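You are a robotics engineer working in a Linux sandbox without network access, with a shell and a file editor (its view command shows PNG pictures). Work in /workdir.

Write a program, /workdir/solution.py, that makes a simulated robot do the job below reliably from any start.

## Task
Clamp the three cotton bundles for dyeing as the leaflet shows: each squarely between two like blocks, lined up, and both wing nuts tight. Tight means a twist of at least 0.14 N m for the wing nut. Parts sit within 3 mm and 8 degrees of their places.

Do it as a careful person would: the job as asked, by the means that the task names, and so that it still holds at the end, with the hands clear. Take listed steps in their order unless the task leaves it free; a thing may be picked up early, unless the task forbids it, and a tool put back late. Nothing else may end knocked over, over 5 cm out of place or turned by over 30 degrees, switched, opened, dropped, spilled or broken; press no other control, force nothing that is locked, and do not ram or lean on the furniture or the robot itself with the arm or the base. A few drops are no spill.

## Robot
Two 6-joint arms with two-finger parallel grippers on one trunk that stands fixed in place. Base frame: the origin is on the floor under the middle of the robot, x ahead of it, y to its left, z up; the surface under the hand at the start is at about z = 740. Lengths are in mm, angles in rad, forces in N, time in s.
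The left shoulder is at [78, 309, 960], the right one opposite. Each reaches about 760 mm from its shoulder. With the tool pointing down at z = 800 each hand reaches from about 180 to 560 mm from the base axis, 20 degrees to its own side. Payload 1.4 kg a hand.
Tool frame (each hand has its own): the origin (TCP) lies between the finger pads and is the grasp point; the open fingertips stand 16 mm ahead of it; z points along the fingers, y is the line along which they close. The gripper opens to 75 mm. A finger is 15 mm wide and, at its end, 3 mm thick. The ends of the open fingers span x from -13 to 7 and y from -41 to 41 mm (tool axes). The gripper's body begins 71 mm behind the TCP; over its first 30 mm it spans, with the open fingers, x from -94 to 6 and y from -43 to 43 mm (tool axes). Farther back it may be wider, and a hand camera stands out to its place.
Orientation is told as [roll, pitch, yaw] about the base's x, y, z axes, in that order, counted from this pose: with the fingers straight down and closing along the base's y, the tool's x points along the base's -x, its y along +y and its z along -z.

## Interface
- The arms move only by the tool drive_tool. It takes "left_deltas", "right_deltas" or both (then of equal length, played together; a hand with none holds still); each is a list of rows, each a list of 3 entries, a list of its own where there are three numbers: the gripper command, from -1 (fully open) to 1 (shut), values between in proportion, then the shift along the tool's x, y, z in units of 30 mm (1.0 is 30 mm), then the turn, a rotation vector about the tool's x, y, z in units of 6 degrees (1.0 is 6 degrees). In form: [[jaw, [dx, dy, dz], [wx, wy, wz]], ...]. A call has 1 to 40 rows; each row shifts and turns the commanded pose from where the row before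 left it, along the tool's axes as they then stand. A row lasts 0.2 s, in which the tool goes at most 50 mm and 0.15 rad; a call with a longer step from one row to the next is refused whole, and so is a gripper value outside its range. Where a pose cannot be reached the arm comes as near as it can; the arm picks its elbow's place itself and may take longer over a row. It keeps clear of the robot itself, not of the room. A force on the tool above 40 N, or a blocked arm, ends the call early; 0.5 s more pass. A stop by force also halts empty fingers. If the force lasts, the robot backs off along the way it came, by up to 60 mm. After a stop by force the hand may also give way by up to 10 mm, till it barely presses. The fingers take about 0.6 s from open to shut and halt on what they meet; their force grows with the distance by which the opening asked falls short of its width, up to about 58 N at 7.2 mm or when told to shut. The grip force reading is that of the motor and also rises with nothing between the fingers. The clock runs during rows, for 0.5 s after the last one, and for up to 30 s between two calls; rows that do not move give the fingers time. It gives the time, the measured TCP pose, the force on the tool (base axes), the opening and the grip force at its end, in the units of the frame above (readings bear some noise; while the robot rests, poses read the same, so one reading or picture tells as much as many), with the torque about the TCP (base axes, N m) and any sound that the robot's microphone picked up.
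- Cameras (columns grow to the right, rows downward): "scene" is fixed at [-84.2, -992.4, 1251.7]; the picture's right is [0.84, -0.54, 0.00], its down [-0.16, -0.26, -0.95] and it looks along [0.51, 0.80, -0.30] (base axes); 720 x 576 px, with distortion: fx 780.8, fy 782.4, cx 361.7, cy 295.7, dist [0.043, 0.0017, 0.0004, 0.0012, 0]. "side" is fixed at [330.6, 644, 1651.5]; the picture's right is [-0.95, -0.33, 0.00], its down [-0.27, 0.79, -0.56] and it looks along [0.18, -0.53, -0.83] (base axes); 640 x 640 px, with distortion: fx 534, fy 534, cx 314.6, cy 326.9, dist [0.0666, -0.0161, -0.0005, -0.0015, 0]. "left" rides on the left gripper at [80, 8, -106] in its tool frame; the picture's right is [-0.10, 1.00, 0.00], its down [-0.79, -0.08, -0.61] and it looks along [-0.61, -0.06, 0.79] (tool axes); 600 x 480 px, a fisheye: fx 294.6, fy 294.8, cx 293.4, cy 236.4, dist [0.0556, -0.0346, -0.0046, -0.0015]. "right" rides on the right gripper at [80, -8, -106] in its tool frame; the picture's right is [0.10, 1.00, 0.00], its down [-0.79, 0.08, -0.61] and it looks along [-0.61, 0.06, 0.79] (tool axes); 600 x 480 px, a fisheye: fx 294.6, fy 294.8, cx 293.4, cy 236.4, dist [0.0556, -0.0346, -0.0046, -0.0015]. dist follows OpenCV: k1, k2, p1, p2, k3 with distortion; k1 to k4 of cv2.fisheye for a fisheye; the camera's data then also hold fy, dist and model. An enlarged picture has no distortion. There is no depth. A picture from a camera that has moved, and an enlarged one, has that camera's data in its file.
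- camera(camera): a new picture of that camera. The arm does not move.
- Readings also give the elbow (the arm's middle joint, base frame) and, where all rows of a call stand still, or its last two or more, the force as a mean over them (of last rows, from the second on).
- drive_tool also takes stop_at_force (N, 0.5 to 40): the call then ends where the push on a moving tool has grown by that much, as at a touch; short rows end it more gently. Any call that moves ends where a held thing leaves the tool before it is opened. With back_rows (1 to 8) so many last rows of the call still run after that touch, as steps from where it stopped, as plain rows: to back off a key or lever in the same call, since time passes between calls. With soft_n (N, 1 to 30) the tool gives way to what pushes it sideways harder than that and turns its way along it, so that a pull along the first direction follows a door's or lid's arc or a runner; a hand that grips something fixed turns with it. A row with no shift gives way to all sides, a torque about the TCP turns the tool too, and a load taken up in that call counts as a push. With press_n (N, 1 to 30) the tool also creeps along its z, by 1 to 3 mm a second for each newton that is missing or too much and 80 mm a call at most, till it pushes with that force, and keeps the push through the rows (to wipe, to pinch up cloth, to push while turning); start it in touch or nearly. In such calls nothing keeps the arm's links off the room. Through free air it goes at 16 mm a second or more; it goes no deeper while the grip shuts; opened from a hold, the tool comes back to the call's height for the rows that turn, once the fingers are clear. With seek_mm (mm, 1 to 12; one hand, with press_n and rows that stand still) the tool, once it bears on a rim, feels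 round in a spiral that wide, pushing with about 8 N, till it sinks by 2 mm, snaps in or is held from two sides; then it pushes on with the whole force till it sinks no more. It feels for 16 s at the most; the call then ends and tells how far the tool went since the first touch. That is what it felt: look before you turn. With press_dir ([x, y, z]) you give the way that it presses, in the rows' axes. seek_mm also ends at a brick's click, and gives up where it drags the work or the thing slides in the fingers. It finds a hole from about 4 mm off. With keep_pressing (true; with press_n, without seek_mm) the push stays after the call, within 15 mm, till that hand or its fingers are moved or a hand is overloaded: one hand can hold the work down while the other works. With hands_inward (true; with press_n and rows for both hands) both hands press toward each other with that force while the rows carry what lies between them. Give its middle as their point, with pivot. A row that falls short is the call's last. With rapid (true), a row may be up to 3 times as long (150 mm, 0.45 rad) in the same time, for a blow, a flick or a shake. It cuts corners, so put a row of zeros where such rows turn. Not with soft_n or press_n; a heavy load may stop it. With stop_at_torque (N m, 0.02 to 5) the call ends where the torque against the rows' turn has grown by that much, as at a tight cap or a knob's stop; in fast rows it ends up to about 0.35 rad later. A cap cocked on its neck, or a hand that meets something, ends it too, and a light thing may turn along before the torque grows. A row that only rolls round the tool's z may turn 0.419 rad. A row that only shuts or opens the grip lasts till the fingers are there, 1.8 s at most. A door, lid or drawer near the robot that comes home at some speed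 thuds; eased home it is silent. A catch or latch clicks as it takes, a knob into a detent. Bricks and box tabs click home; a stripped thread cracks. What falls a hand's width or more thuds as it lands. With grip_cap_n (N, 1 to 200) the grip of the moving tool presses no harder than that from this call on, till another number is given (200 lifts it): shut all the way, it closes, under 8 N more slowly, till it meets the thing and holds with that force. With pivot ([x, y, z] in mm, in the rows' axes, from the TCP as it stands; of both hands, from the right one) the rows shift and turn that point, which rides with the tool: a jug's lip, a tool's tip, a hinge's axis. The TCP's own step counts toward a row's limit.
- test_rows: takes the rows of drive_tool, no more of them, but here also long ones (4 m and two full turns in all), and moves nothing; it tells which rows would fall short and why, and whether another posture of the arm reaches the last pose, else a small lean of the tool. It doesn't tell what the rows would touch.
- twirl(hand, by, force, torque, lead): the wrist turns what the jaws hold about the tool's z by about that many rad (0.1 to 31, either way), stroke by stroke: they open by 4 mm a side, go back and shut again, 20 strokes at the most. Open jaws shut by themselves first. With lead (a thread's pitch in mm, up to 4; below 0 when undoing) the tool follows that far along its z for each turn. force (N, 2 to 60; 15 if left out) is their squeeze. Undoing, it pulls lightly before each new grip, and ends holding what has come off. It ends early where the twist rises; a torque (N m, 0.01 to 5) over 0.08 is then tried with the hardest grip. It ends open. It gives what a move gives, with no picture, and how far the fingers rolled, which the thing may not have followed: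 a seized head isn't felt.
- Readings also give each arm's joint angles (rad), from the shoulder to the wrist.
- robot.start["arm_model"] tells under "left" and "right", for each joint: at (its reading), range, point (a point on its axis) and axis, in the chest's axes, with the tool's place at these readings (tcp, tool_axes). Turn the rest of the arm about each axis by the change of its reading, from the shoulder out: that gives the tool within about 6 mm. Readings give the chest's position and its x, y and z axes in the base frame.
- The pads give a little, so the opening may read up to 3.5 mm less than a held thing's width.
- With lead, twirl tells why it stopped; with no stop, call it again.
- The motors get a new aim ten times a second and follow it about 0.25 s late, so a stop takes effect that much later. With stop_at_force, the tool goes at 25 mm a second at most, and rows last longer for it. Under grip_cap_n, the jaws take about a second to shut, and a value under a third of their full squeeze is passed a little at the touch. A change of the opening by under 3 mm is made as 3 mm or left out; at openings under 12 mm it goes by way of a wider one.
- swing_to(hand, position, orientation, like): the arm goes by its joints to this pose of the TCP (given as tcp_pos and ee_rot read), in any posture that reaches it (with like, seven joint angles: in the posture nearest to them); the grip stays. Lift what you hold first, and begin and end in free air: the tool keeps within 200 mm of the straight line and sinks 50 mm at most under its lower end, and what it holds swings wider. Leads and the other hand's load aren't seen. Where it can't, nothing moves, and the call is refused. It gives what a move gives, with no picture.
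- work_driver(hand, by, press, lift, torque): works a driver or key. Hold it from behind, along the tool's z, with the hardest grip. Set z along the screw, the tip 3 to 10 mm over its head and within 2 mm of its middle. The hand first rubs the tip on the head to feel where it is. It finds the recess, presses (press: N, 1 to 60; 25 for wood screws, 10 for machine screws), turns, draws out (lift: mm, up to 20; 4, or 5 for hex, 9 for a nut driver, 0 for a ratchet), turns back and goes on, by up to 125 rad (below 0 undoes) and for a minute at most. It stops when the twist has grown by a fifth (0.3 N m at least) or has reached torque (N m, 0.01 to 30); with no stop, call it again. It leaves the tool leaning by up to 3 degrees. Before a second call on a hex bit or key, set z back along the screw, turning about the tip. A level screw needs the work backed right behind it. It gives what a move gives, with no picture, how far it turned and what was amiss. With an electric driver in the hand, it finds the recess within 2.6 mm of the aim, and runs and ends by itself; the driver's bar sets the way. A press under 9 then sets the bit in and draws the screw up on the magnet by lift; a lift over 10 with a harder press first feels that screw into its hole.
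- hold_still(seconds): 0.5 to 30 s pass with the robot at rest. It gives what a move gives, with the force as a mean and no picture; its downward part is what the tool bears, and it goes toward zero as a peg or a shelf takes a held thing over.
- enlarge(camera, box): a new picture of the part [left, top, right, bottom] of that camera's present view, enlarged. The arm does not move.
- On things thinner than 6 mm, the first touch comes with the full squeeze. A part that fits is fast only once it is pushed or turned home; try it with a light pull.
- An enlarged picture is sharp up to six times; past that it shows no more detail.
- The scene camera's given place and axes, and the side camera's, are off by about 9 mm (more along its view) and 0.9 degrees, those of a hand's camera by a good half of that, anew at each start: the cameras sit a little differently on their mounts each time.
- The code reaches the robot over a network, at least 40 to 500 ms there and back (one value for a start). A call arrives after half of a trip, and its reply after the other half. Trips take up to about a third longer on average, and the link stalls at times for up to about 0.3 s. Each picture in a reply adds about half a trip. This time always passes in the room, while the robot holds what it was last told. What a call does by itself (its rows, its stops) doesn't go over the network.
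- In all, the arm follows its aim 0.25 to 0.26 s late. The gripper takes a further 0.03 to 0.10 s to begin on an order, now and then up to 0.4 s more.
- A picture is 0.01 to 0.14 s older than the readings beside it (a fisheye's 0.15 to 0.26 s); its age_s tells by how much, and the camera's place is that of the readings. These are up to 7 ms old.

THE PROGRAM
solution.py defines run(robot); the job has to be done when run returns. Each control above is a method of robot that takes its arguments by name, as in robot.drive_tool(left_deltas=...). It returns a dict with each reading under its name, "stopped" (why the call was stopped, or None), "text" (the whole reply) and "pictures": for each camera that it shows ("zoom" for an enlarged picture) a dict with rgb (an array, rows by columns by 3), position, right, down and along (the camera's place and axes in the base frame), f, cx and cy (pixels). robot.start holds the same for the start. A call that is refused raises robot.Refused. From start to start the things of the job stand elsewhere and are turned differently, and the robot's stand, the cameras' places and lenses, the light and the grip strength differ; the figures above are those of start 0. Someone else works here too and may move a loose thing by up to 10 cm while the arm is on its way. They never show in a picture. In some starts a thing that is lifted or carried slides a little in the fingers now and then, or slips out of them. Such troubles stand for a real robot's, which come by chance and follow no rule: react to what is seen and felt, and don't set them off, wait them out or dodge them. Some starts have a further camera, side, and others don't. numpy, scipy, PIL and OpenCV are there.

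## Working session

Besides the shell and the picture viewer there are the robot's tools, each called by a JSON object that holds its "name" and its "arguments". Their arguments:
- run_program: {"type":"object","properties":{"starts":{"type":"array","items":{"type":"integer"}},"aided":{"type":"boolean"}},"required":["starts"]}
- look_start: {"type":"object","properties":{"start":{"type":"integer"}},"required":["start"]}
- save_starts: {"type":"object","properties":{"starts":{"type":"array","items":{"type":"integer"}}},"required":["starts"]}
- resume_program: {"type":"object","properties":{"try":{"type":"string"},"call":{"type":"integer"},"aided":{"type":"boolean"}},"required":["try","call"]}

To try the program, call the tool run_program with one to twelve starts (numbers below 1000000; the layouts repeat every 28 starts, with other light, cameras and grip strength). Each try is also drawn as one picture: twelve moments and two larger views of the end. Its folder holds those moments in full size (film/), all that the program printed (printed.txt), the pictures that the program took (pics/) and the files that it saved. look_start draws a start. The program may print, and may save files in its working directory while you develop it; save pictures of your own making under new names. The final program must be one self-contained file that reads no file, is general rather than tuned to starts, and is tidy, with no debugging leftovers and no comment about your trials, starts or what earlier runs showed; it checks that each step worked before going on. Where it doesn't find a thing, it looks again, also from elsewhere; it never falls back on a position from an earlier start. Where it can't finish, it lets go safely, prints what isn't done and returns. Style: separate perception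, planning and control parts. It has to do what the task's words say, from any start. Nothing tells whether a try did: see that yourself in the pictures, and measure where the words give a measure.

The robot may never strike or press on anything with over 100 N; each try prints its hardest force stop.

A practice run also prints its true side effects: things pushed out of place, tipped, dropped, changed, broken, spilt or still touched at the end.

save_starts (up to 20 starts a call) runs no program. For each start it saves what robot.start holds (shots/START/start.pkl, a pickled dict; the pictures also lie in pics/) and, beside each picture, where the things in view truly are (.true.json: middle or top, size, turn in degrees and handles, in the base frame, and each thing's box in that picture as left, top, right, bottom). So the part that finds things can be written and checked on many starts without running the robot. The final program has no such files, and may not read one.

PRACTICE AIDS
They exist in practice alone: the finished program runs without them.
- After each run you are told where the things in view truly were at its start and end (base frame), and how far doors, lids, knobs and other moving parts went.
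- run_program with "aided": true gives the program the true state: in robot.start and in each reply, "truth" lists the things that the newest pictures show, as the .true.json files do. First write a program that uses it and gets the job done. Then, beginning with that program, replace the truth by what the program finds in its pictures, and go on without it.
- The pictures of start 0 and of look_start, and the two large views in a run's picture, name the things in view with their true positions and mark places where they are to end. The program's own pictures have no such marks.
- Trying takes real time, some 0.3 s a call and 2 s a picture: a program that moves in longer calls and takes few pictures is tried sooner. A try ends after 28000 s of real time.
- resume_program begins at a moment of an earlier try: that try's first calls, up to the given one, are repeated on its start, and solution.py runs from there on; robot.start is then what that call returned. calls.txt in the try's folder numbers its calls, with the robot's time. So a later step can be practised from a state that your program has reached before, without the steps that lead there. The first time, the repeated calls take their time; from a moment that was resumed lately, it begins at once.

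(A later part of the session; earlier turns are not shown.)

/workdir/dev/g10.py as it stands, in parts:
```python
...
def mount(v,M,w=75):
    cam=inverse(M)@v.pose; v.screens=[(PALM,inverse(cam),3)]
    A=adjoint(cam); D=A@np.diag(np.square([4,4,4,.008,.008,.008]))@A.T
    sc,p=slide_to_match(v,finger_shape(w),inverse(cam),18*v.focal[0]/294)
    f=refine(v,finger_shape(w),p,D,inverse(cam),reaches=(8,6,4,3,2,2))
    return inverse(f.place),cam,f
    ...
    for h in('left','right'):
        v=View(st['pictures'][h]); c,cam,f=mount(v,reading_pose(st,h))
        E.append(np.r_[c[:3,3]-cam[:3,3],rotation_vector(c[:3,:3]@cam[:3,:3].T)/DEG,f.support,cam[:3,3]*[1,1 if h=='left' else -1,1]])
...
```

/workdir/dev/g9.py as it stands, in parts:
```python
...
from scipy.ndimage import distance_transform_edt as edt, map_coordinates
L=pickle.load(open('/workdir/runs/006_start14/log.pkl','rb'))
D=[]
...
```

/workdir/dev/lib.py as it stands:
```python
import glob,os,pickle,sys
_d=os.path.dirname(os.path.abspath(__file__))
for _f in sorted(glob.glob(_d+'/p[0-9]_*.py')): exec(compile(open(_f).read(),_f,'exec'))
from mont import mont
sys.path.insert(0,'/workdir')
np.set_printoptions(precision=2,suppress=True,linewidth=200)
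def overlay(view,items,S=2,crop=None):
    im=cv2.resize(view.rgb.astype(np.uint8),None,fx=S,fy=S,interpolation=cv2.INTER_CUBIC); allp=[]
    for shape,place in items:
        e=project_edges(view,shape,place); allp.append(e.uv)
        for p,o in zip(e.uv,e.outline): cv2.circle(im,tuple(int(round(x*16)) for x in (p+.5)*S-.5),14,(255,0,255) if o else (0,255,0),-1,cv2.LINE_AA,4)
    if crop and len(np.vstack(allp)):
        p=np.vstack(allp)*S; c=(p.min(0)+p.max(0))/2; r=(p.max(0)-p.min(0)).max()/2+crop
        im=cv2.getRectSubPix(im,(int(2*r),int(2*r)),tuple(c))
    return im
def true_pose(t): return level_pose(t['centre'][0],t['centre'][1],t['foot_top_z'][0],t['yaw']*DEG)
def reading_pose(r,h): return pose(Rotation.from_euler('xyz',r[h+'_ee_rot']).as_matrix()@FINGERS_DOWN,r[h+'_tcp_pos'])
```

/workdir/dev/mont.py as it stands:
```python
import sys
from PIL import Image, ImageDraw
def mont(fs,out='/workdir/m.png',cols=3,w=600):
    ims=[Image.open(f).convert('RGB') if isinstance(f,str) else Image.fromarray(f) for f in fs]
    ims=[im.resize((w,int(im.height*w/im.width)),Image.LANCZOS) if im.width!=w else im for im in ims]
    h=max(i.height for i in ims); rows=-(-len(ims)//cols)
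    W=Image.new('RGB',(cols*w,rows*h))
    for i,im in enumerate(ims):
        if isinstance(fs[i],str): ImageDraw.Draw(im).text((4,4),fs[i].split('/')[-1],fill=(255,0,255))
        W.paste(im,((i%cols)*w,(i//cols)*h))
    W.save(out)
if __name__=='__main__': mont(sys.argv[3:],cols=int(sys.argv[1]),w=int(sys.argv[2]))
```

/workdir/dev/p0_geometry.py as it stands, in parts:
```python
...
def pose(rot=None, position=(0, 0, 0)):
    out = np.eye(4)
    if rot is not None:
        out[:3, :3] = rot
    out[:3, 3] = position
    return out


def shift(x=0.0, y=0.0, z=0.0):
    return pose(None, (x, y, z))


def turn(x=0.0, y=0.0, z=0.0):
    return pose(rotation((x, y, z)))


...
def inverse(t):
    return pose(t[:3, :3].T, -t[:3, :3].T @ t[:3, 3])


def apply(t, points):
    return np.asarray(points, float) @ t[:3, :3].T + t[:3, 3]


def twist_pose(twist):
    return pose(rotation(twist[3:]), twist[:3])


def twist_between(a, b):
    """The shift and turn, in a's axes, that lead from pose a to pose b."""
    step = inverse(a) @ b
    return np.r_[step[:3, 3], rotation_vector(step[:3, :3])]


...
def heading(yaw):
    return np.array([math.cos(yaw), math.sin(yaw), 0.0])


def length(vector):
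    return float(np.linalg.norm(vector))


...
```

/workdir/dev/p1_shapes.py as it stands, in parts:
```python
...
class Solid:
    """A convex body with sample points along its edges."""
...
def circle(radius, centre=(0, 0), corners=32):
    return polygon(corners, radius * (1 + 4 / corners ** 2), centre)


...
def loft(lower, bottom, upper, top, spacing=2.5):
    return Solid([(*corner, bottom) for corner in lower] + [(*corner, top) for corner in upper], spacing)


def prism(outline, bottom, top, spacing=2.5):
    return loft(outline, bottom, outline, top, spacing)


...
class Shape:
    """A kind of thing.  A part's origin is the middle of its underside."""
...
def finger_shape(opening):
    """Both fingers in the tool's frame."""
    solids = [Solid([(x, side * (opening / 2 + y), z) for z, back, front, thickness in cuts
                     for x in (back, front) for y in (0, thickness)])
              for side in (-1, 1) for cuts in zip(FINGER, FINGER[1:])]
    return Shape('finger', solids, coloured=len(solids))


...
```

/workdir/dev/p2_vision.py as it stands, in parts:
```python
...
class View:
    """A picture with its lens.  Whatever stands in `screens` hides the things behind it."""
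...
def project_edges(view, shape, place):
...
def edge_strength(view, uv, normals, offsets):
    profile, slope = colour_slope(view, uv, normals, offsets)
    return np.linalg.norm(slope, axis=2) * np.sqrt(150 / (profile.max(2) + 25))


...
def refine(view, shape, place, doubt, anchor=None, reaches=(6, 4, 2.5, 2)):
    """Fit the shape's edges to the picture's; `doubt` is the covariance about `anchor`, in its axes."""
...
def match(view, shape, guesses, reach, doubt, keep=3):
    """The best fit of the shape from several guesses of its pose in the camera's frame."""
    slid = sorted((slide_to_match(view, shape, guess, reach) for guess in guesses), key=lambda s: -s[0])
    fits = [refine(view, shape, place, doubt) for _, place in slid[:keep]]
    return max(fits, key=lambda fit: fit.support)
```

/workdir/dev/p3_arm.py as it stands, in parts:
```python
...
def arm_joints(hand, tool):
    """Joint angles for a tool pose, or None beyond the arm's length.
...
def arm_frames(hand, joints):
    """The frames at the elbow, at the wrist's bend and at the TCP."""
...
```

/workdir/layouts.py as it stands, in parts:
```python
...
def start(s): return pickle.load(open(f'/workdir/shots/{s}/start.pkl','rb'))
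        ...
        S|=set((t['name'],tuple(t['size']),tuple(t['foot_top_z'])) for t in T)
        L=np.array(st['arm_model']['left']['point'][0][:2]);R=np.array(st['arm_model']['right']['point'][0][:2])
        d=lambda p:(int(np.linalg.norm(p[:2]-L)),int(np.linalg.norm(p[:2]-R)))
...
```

```bash
cd /workdir/dev && export OMP_NUM_THREADS=1 OPENBLAS_NUM_THREADS=1 && cat > g11.py <<'E'
from lib import *
from g10 import mount
from scipy.optimize import least_squares
import os
if not os.path.exists('cal2.pkl'):
  out=pickle.load(open('cal.pkl','rb')); R={}
  for s in out:
    C=[]
    for k,pic,place,sup,B,last in out[s]:
        if k=='zoom': v=View(pic); c,cam,f=mount(v,reading_pose(last,'left')); C.append(twist_between(cam,c))
    m=twist_pose(np.median(C,0)); D=[]
    L=pickle.load(open(f'/workdir/runs/005_start{s}/log.pkl','rb')); prev={}; p=None
    for k,a,r in L:
        if k=='go': prev[r['time']]=p; p=r
    for k,pic,place,sup,B,last in out[s]:
        if k=='cam':
            M=reading_pose(last,'left'); q=arm_joints('left',M); pr=prev[last['time']]; q0=arm_joints('left',reading_pose(pr,'left')) if pr else q
            D.append((q,inverse(M)@View(pic).pose@m,place,B,q-q0 if q0 is not None else q*0,M))
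    R[s]=D
  pickle.dump(R,open('cal2.pkl','wb'))
R=pickle.load(open('cal2.pkl','rb'))
def loads(q):
    a1=q[1];a2=a1+q[2];a3=a2+q[3]; T=arm_frames('left',q); com=apply(T[2],[-35,0,-90]); wr=apply(T[2],WRIST_IN_TOOL)
    rad=heading(q[0]); side=heading(q[0]+math.pi/2)
    t3=0.7*(com-T[1][:3,3])@rad/1000+.3*.05*math.sin(a3); t2=t3+(1.0*.252+.8*.15)*math.sin(a2); t1=t2+(1.8*.264+1.3*.13)*math.sin(a1)
    return np.array([0,t1,t2,t3,0.7*(com-wr)@side/1000,0])
for name,sg in dict(joint=dict(o=.1,c=.03,b=0,t=4,tr=0,bl=0,br=0),base=dict(o=.1,c=.03,b=20,t=1,tr=0,bl=0,br=0),both=dict(o=.1,c=.03,b=20,t=8,tr=.05,bl=0,br=.02),lash=dict(o=.1,c=.03,b=20,t=1,tr=0,bl=.005,br=0),all=dict(o=.1,c=.03,b=20,t=8,tr=.05,bl=.005,br=.02)).items():
  for s in (22,7,0):
    D=R[s][:23]
    def model(x,q,cam,B,dq):
        T=shift(*(x[12:15]+[60,300,960]))@turn(*x[30:33])@shift(-60,-300,-960)@arm_frames('left',q+x[:6]+loads(q)*x[6:12]+x[24:30]*np.tanh(dq/.01))[2]
        return T@twist_pose(x[15:21])@cam, B@twist_pose([x[21],x[22],0,0,0,x[23]])
    sig=np.r_[[sg['o']]*6,[sg['c']]*3,[sg['c']*10]*3,[sg['b']]*3,[sg['t']]*3,[max(sg['tr'],.006)]*3,.3,.3,.004,[sg['bl']]*6,[sg['br']]*3]+1e-6
    def raw(x):
        o=[]
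        for q,cam,place,B,dq,M in D:
            C,B2=model(x,q,cam,B,dq); o.append(twist_between(place,inverse(C)@B2))
        return np.array(o)
    def fun(u): return np.r_[(raw(u*sig)/[1,1,.7,.006,.003,.003]).ravel(),u]
    o=least_squares(fun,np.zeros(33),loss='soft_l1'); x=o.x*sig
    r=raw(x); r[:,3:]/=DEG
    print(name,s,'cost %.0f'%o.cost,'rms',r.std(0),'off',x[:6]/DEG,'comp',x[7:11]/DEG,'base',x[12:15],'tool',x[15:18],x[18:21]/DEG if sg['tr'] else '',x[24:30]/DEG if sg['bl'] else '')
E
python3 g11.py
```

```text
joint 22 cost 58 rms [1.44 0.96 0.42 0.26 0.17 0.17] off [ 1.56  3.78 -1.79  2.13 -1.75  8.92] comp [-1.65 -0.64  2.53  8.33] base [ 0. -0.  0.] tool [  1.21   1.13 -10.01]  
joint 7 cost 61 rms [1.97 1.08 0.48 0.26 0.16 0.14] off [-1.02  6.55 -4.12  3.77  2.92 -2.35] comp [-3.37 -0.13  2.5  11.07] base [ 0. -0. -0.] tool [ 0.12  1.17 -9.1 ]  
joint 0 cost 64 rms [0.64 0.69 0.71 1.12 0.12 0.18] off [-0.02 -5.74  3.04 -2.74 -0.66 -0.66] comp [  3.59  -0.49   8.01 -25.34] base [0. 0. 0.] tool [1.43 0.2  5.77]  
base 22 cost 39 rms [0.82 0.49 0.53 0.3  0.16 0.17] off [-0.24 -0.86  1.5   1.45 -1.8   9.05] comp [ 1.03 -0.46  8.62 -6.78] base [13.08 11.82  5.59] tool [ 1.67  0.95 -0.23]  
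base 7 cost 28 rms [0.68 0.47 0.5  0.26 0.12 0.14] off [-0.2  -1.41  1.38  3.09  2.94 -2.77] comp [ 1.3  -0.83  9.42 -4.72] base [16.8  -9.3   0.02] tool [0.23 0.44 0.15]  
base 0 cost 58 rms [0.63 0.4  0.73 1.14 0.13 0.17] off [-0.54 -1.76  0.95 -2.95 -0.65 -0.42] comp [  1.27  -0.14   3.35 -12.06] base [-6.26  5.73  1.41] tool [1.14 0.37 0.24]  
both 22 cost 31 rms [0.7  0.57 0.42 0.3  0.12 0.15] off [-0.27  2.11  0.54  1.69 -2.05  7.87] comp [ 0.18 -0.73  8.97 -8.08] base [10.1  12.67  5.59] tool [ 1.83  0.37 -1.29] [ 0.32 -0.65 -1.31] 
both 7 cost 24 rms [0.53 0.48 0.48 0.24 0.09 0.14] off [-0.28  0.8   0.71  3.18  2.89 -2.21] comp [ 0.76 -0.61 11.67 -9.68] base [15.15 -8.35  2.74] tool [0.55 0.92 2.15] [-0.06 -0.16  0.43] 
both 0 cost 57 rms [0.6  0.39 0.73 1.15 0.11 0.18] off [-0.6  -1.1   0.98 -3.11 -0.61 -0.29] comp [  1.19   0.     5.24 -17.79] base [-6.47  6.36  5.1 ] tool [1.54 0.45 3.18] [-0.01  0.12  0.03] 
lash 22 cost 29 rms [0.51 0.49 0.48 0.29 0.13 0.12] off [-0.16  0.48  0.48  1.52 -1.8   9.01] comp [ 0.29 -0.06  9.92  2.03] base [ 9.74 11.9   7.06] tool [ 1.16  0.87 -0.41]  [-0.14  0.07  0.07  0.03 -0.14 -0.  ]
lash 7 cost 17 rms [0.47 0.41 0.45 0.23 0.1  0.05] off [-0.24 -0.39  0.47  3.26  2.91 -2.7 ] comp [ 0.7  -0.36 10.02 -0.89] base [14.51 -8.36  0.63] tool [-0.18  0.46  0.  ]  [-0.13  0.05  0.06  0.02 -0.11 -0.03]
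lash 0 cost 48 rms [0.5  0.4  0.72 1.13 0.12 0.07] off [-0.46 -1.27  0.55 -2.92 -0.66 -0.48] comp [  1.02   0.08   3.93 -17.06] base [-7.74  5.63  1.69] tool [ 0.38  0.26 -0.04]  [-0.14  0.03  0.02 -0.02 -0.05 -0.03]
all 22 cost 22 rms [0.43 0.55 0.39 0.3  0.11 0.09] off [-0.17  2.32 -0.11  1.77 -2.14  7.81] comp [-0.24 -0.4   7.54 -0.99] base [ 7.97 12.27  3.74] tool [ 0.97  0.28 -4.03] [ 0.32 -0.63 -1.3 ] [-0.16  0.06  0.07  0.03 -0.08  0.01]
all 7 cost 15 rms [0.35 0.42 0.44 0.23 0.08 0.05] off [-0.26  0.93  0.14  3.35  2.86 -2.21] comp [ 0.44 -0.32 10.01 -5.95] base [13.66 -7.92  0.19] tool [-0.16  0.93 -0.5 ] [-0.09 -0.14  0.43] [-0.13  0.04  0.06  0.02 -0.06 -0.03]
all 0 cost 48 rms [0.47 0.39 0.73 1.15 0.11 0.07] off [-0.47 -0.47  0.37 -2.95 -0.67 -0.37] comp [  0.82   0.12   3.56 -19.49] base [-8.27  5.96  1.88] tool [ 0.45  0.38 -0.48] [-0.01  0.11  0.05] [-0.14  0.03  0.01 -0.02 -0.03 -0.04]
```

```bash
cd /workdir/dev && export OMP_NUM_THREADS=1 OPENBLAS_NUM_THREADS=1
cat > g12.py <<'E'
from lib import *
from layouts import start
print(start(0)['arm_model']['left']['range'],start(0)['arm_model']['right']['range'])
L=pickle.load(open('/workdir/runs/006_start14/log.pkl','rb'))
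Z=[r for k,a,r in L if k=='zoom'][18:22]
def nut(p):
    W=[(5.0,p[0]),(p[1],p[2]),(18,p[3]),(18,p[4]),(p[5],p[6]),(p[7],p[8]),(5.0,p[9])]
    return Shape('nut',[prism(circle(p[10]),0,p[11]),loft(circle(p[12],corners=24),p[11],circle(p[13],corners=24),p[14],1.6)]+[Solid([(s*x,y,z) for x,z in W for y in(-p[15],p[15])],1.6) for s in(-1,1)],math.pi,[rim(circle(p[16],corners=24),p[14])],coloured=0)
p=np.array([2.5,12,5,13,17,15.5,20,11.5,19.5,10,9.5,2,6.3,6.3,10,1.6,3.])
V=[];P=[]
for r in Z:
    v=View(list(r['pictures'].values())[0]); t=[t for t in r['truth'] if 'nut' in t['name']]; g=min((inverse(v.pose)@true_pose(x) for x in t),key=lambda g:length(g[:3,3]))
    f=match(v,NUT,[g@turn(z=a*DEG) for a in range(-15,16,5)],90,np.diag(np.square([10,10,10,.08,.08,.2]))); V.append(v);P.append(f.place); print(f.support)
def score(p):
    N=nut(p); s=0
    for v,pl in zip(V,P):
        e=project_edges(v,N,pl); st=edge_strength(v,e.uv,e.normals,np.arange(-3,3.1,.5)); s+=np.minimum((st*np.exp(-(np.arange(-3,3.1,.5)/1.5)**2)).max(1),9).mean()
    return s
best=score(p)
for it,step in enumerate((1.2,.8,.8,.5,.4,.3,.2)):
    for i in range(len(p)):
        for d in(step,-step):
            q=p.copy(); q[i]+=d*(.4 if i>=10 else 1); s=score(q)
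            if s>best: p,best=q,s
    N=nut(p); P=[refine(v,N,pl,np.diag(np.square([10,10,10,.05,.05,.2])),reaches=(4,3,2)).place for v,pl in zip(V,P)]; best=score(p)
print(p,best)
for v in V: v.rgb=255*(v.rgb/255)**.7
ims=[overlay(v,[(N,pl)],S=3,crop=20) for v,pl in zip(V,P)]
for h in('left','right'):
    st=start(3); v=View(st['pictures'][h]); cam=inverse(reading_pose(st,h))@v.pose; ims.append(overlay(v,[(PALM,inverse(cam)),(finger_shape(75),inverse(cam))]))
mont(ims,cols=3,w=600)
E
python3 g12.py
```

```text
[[-2.58309, 3.01942], [-1.53589, 2.05949], [0.0, 0.0], [0.03491, 3.05433], [-1.53589, 1.53589], [0.03491, 3.10669], [-2.05949, 2.05949]] [[-2.58309, 3.01942], [-1.53589, 2.05949], [0.0, 0.0], [0.03491, 3.05433], [-1.53589, 1.53589], [0.03491, 3.10669], [-2.05949, 2.05949]]
0.7170914804077687
0.7205808876799062
0.0
0.0Traceback (most recent call last):
  File "/workdir/dev/g12.py", line 19, in <module>
    best=score(p)
  File "/workdir/dev/g12.py", line 17, in score
    e=project_edges(v,N,pl); st=edge_strength(v,e.uv,e.normals,np.arange(-3,3.1,.5)); s+=np.minimum((st*np.exp(-(np.arange(-3,3.1,.5)/1.5)**2)).max(1),9).mean()
                                ~~~~~~~~~~~~~^^^^^^^^^^^^^^^^^^^^^^^^^^^^^^^^^^^^^^^
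  File "/workdir/dev/p2_vision.py", line 122, in edge_strength
    profile, slope = colour_slope(view, uv, normals, offsets)
                     ~~~~~~~~~~~~^^^^^^^^^^^^^^^^^^^^^^^^^^^^
  File "/workdir/dev/p2_vision.py", line 116, in colour_slope
    profile = sum(sample(view.rgb, line + k * along) for k in (-1.2, 0, 1.2)) / 3
              ~~~^^^^^^^^^^^^^^^^^^^^^^^^^^^^^^^^^^^^^^^^^^^^^^^^^^^^^^^^^^^^
  File "/workdir/dev/p2_vision.py", line 116, in <genexpr>
    profile = sum(sample(view.rgb, line + k * along) for k in (-1.2, 0, 1.2)) / 3
                  ~~~~~~^^^^^^^^^^^^^^^^^^^^^^^^^^^^
  File "/workdir/dev/p2_vision.py", line 35, in sample
    return cv2.remap(image, uv[..., 0], uv[..., 1], cv2.INTER_LINEAR, borderMode=cv2.BORDER_REPLICATE)
           ~~~~~~~~~^^^^^^^^^^^^^^^^^^^^^^^^^^^^^^^^^^^^^^^^^^^^^^^^^^^^^^^^^^^^^^^^^^^^^^^^^^^^^^^^^^
cv2.error: OpenCV(4.12.0) /io/opencv/modules/imgproc/src/imgwarp.cpp:1703: error: (-215:Assertion failed) !_map1.empty() in function 'remap'
```

View /workdir/m.png

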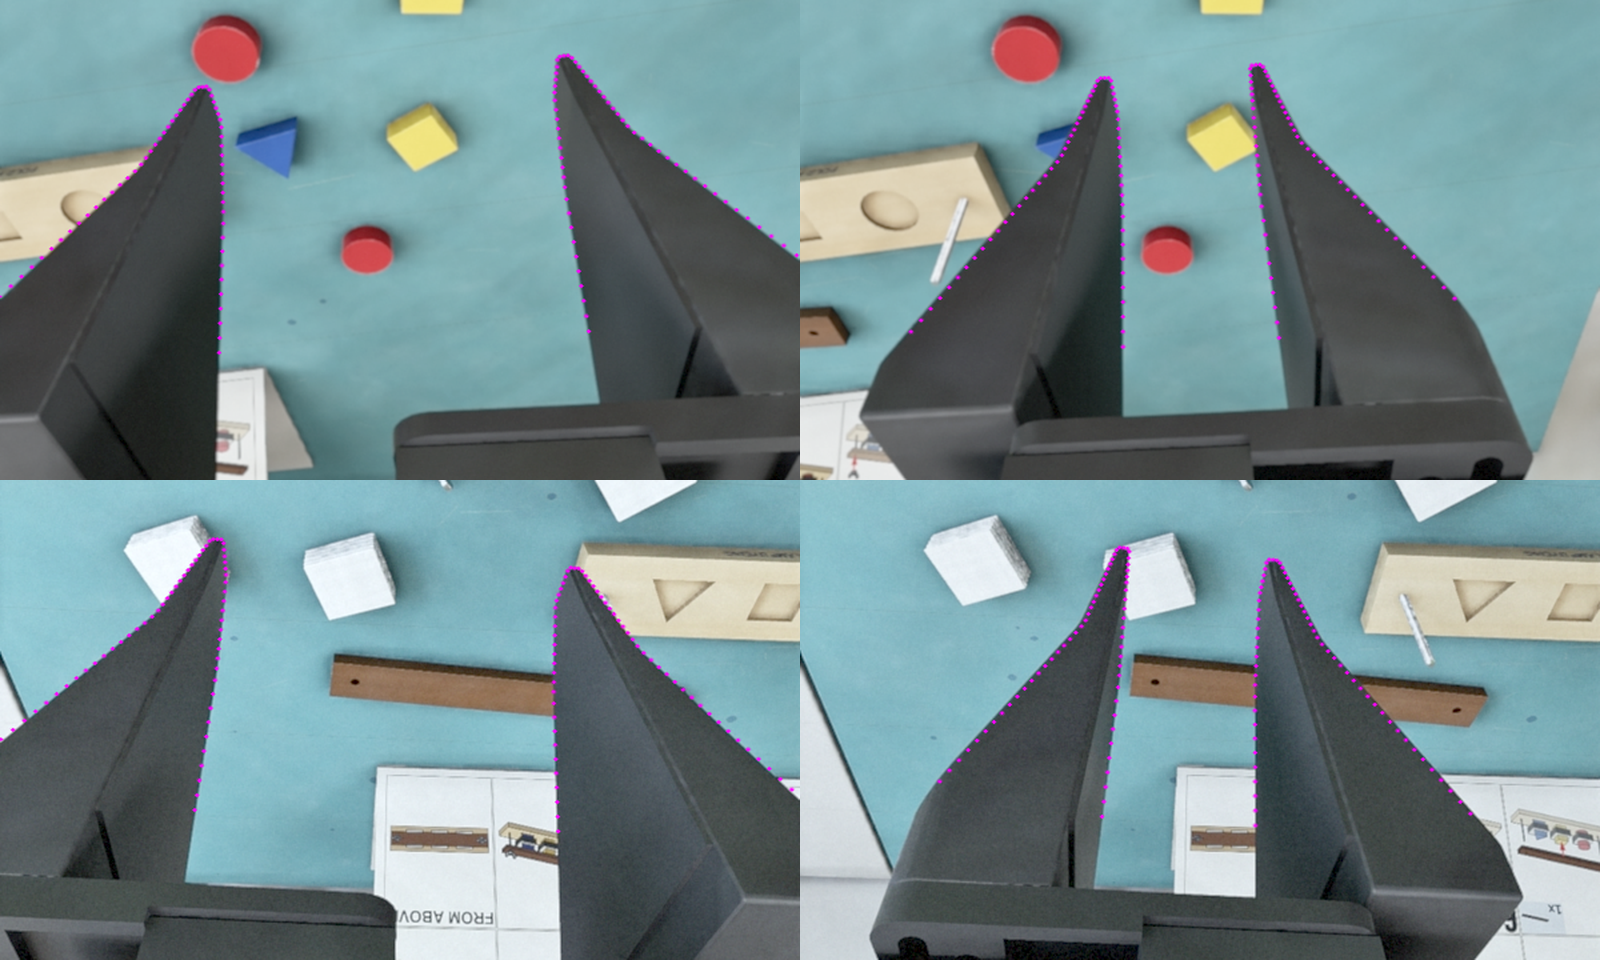

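```bash
cd /workdir/dev && export OMP_NUM_THREADS=1 OPENBLAS_NUM_THREADS=1 && sed -i 's/key=lambda g:length(g\[:3,3\]))/key=lambda g:-unit(g[:3,3])[2])/' g12.py && python3 g12.py | tail -n +2
```

```text
0.7170914804077687
0.7205808876799062
0.6908650770333119
0.6928396089898965
[-0.3  13.1   5.8  12.2  16.2  15.6  21.1  10.5  19.7   9.    9.42  3.04  6.66  6.14 11.2   1.6   3.48] 34.42995727677719
```

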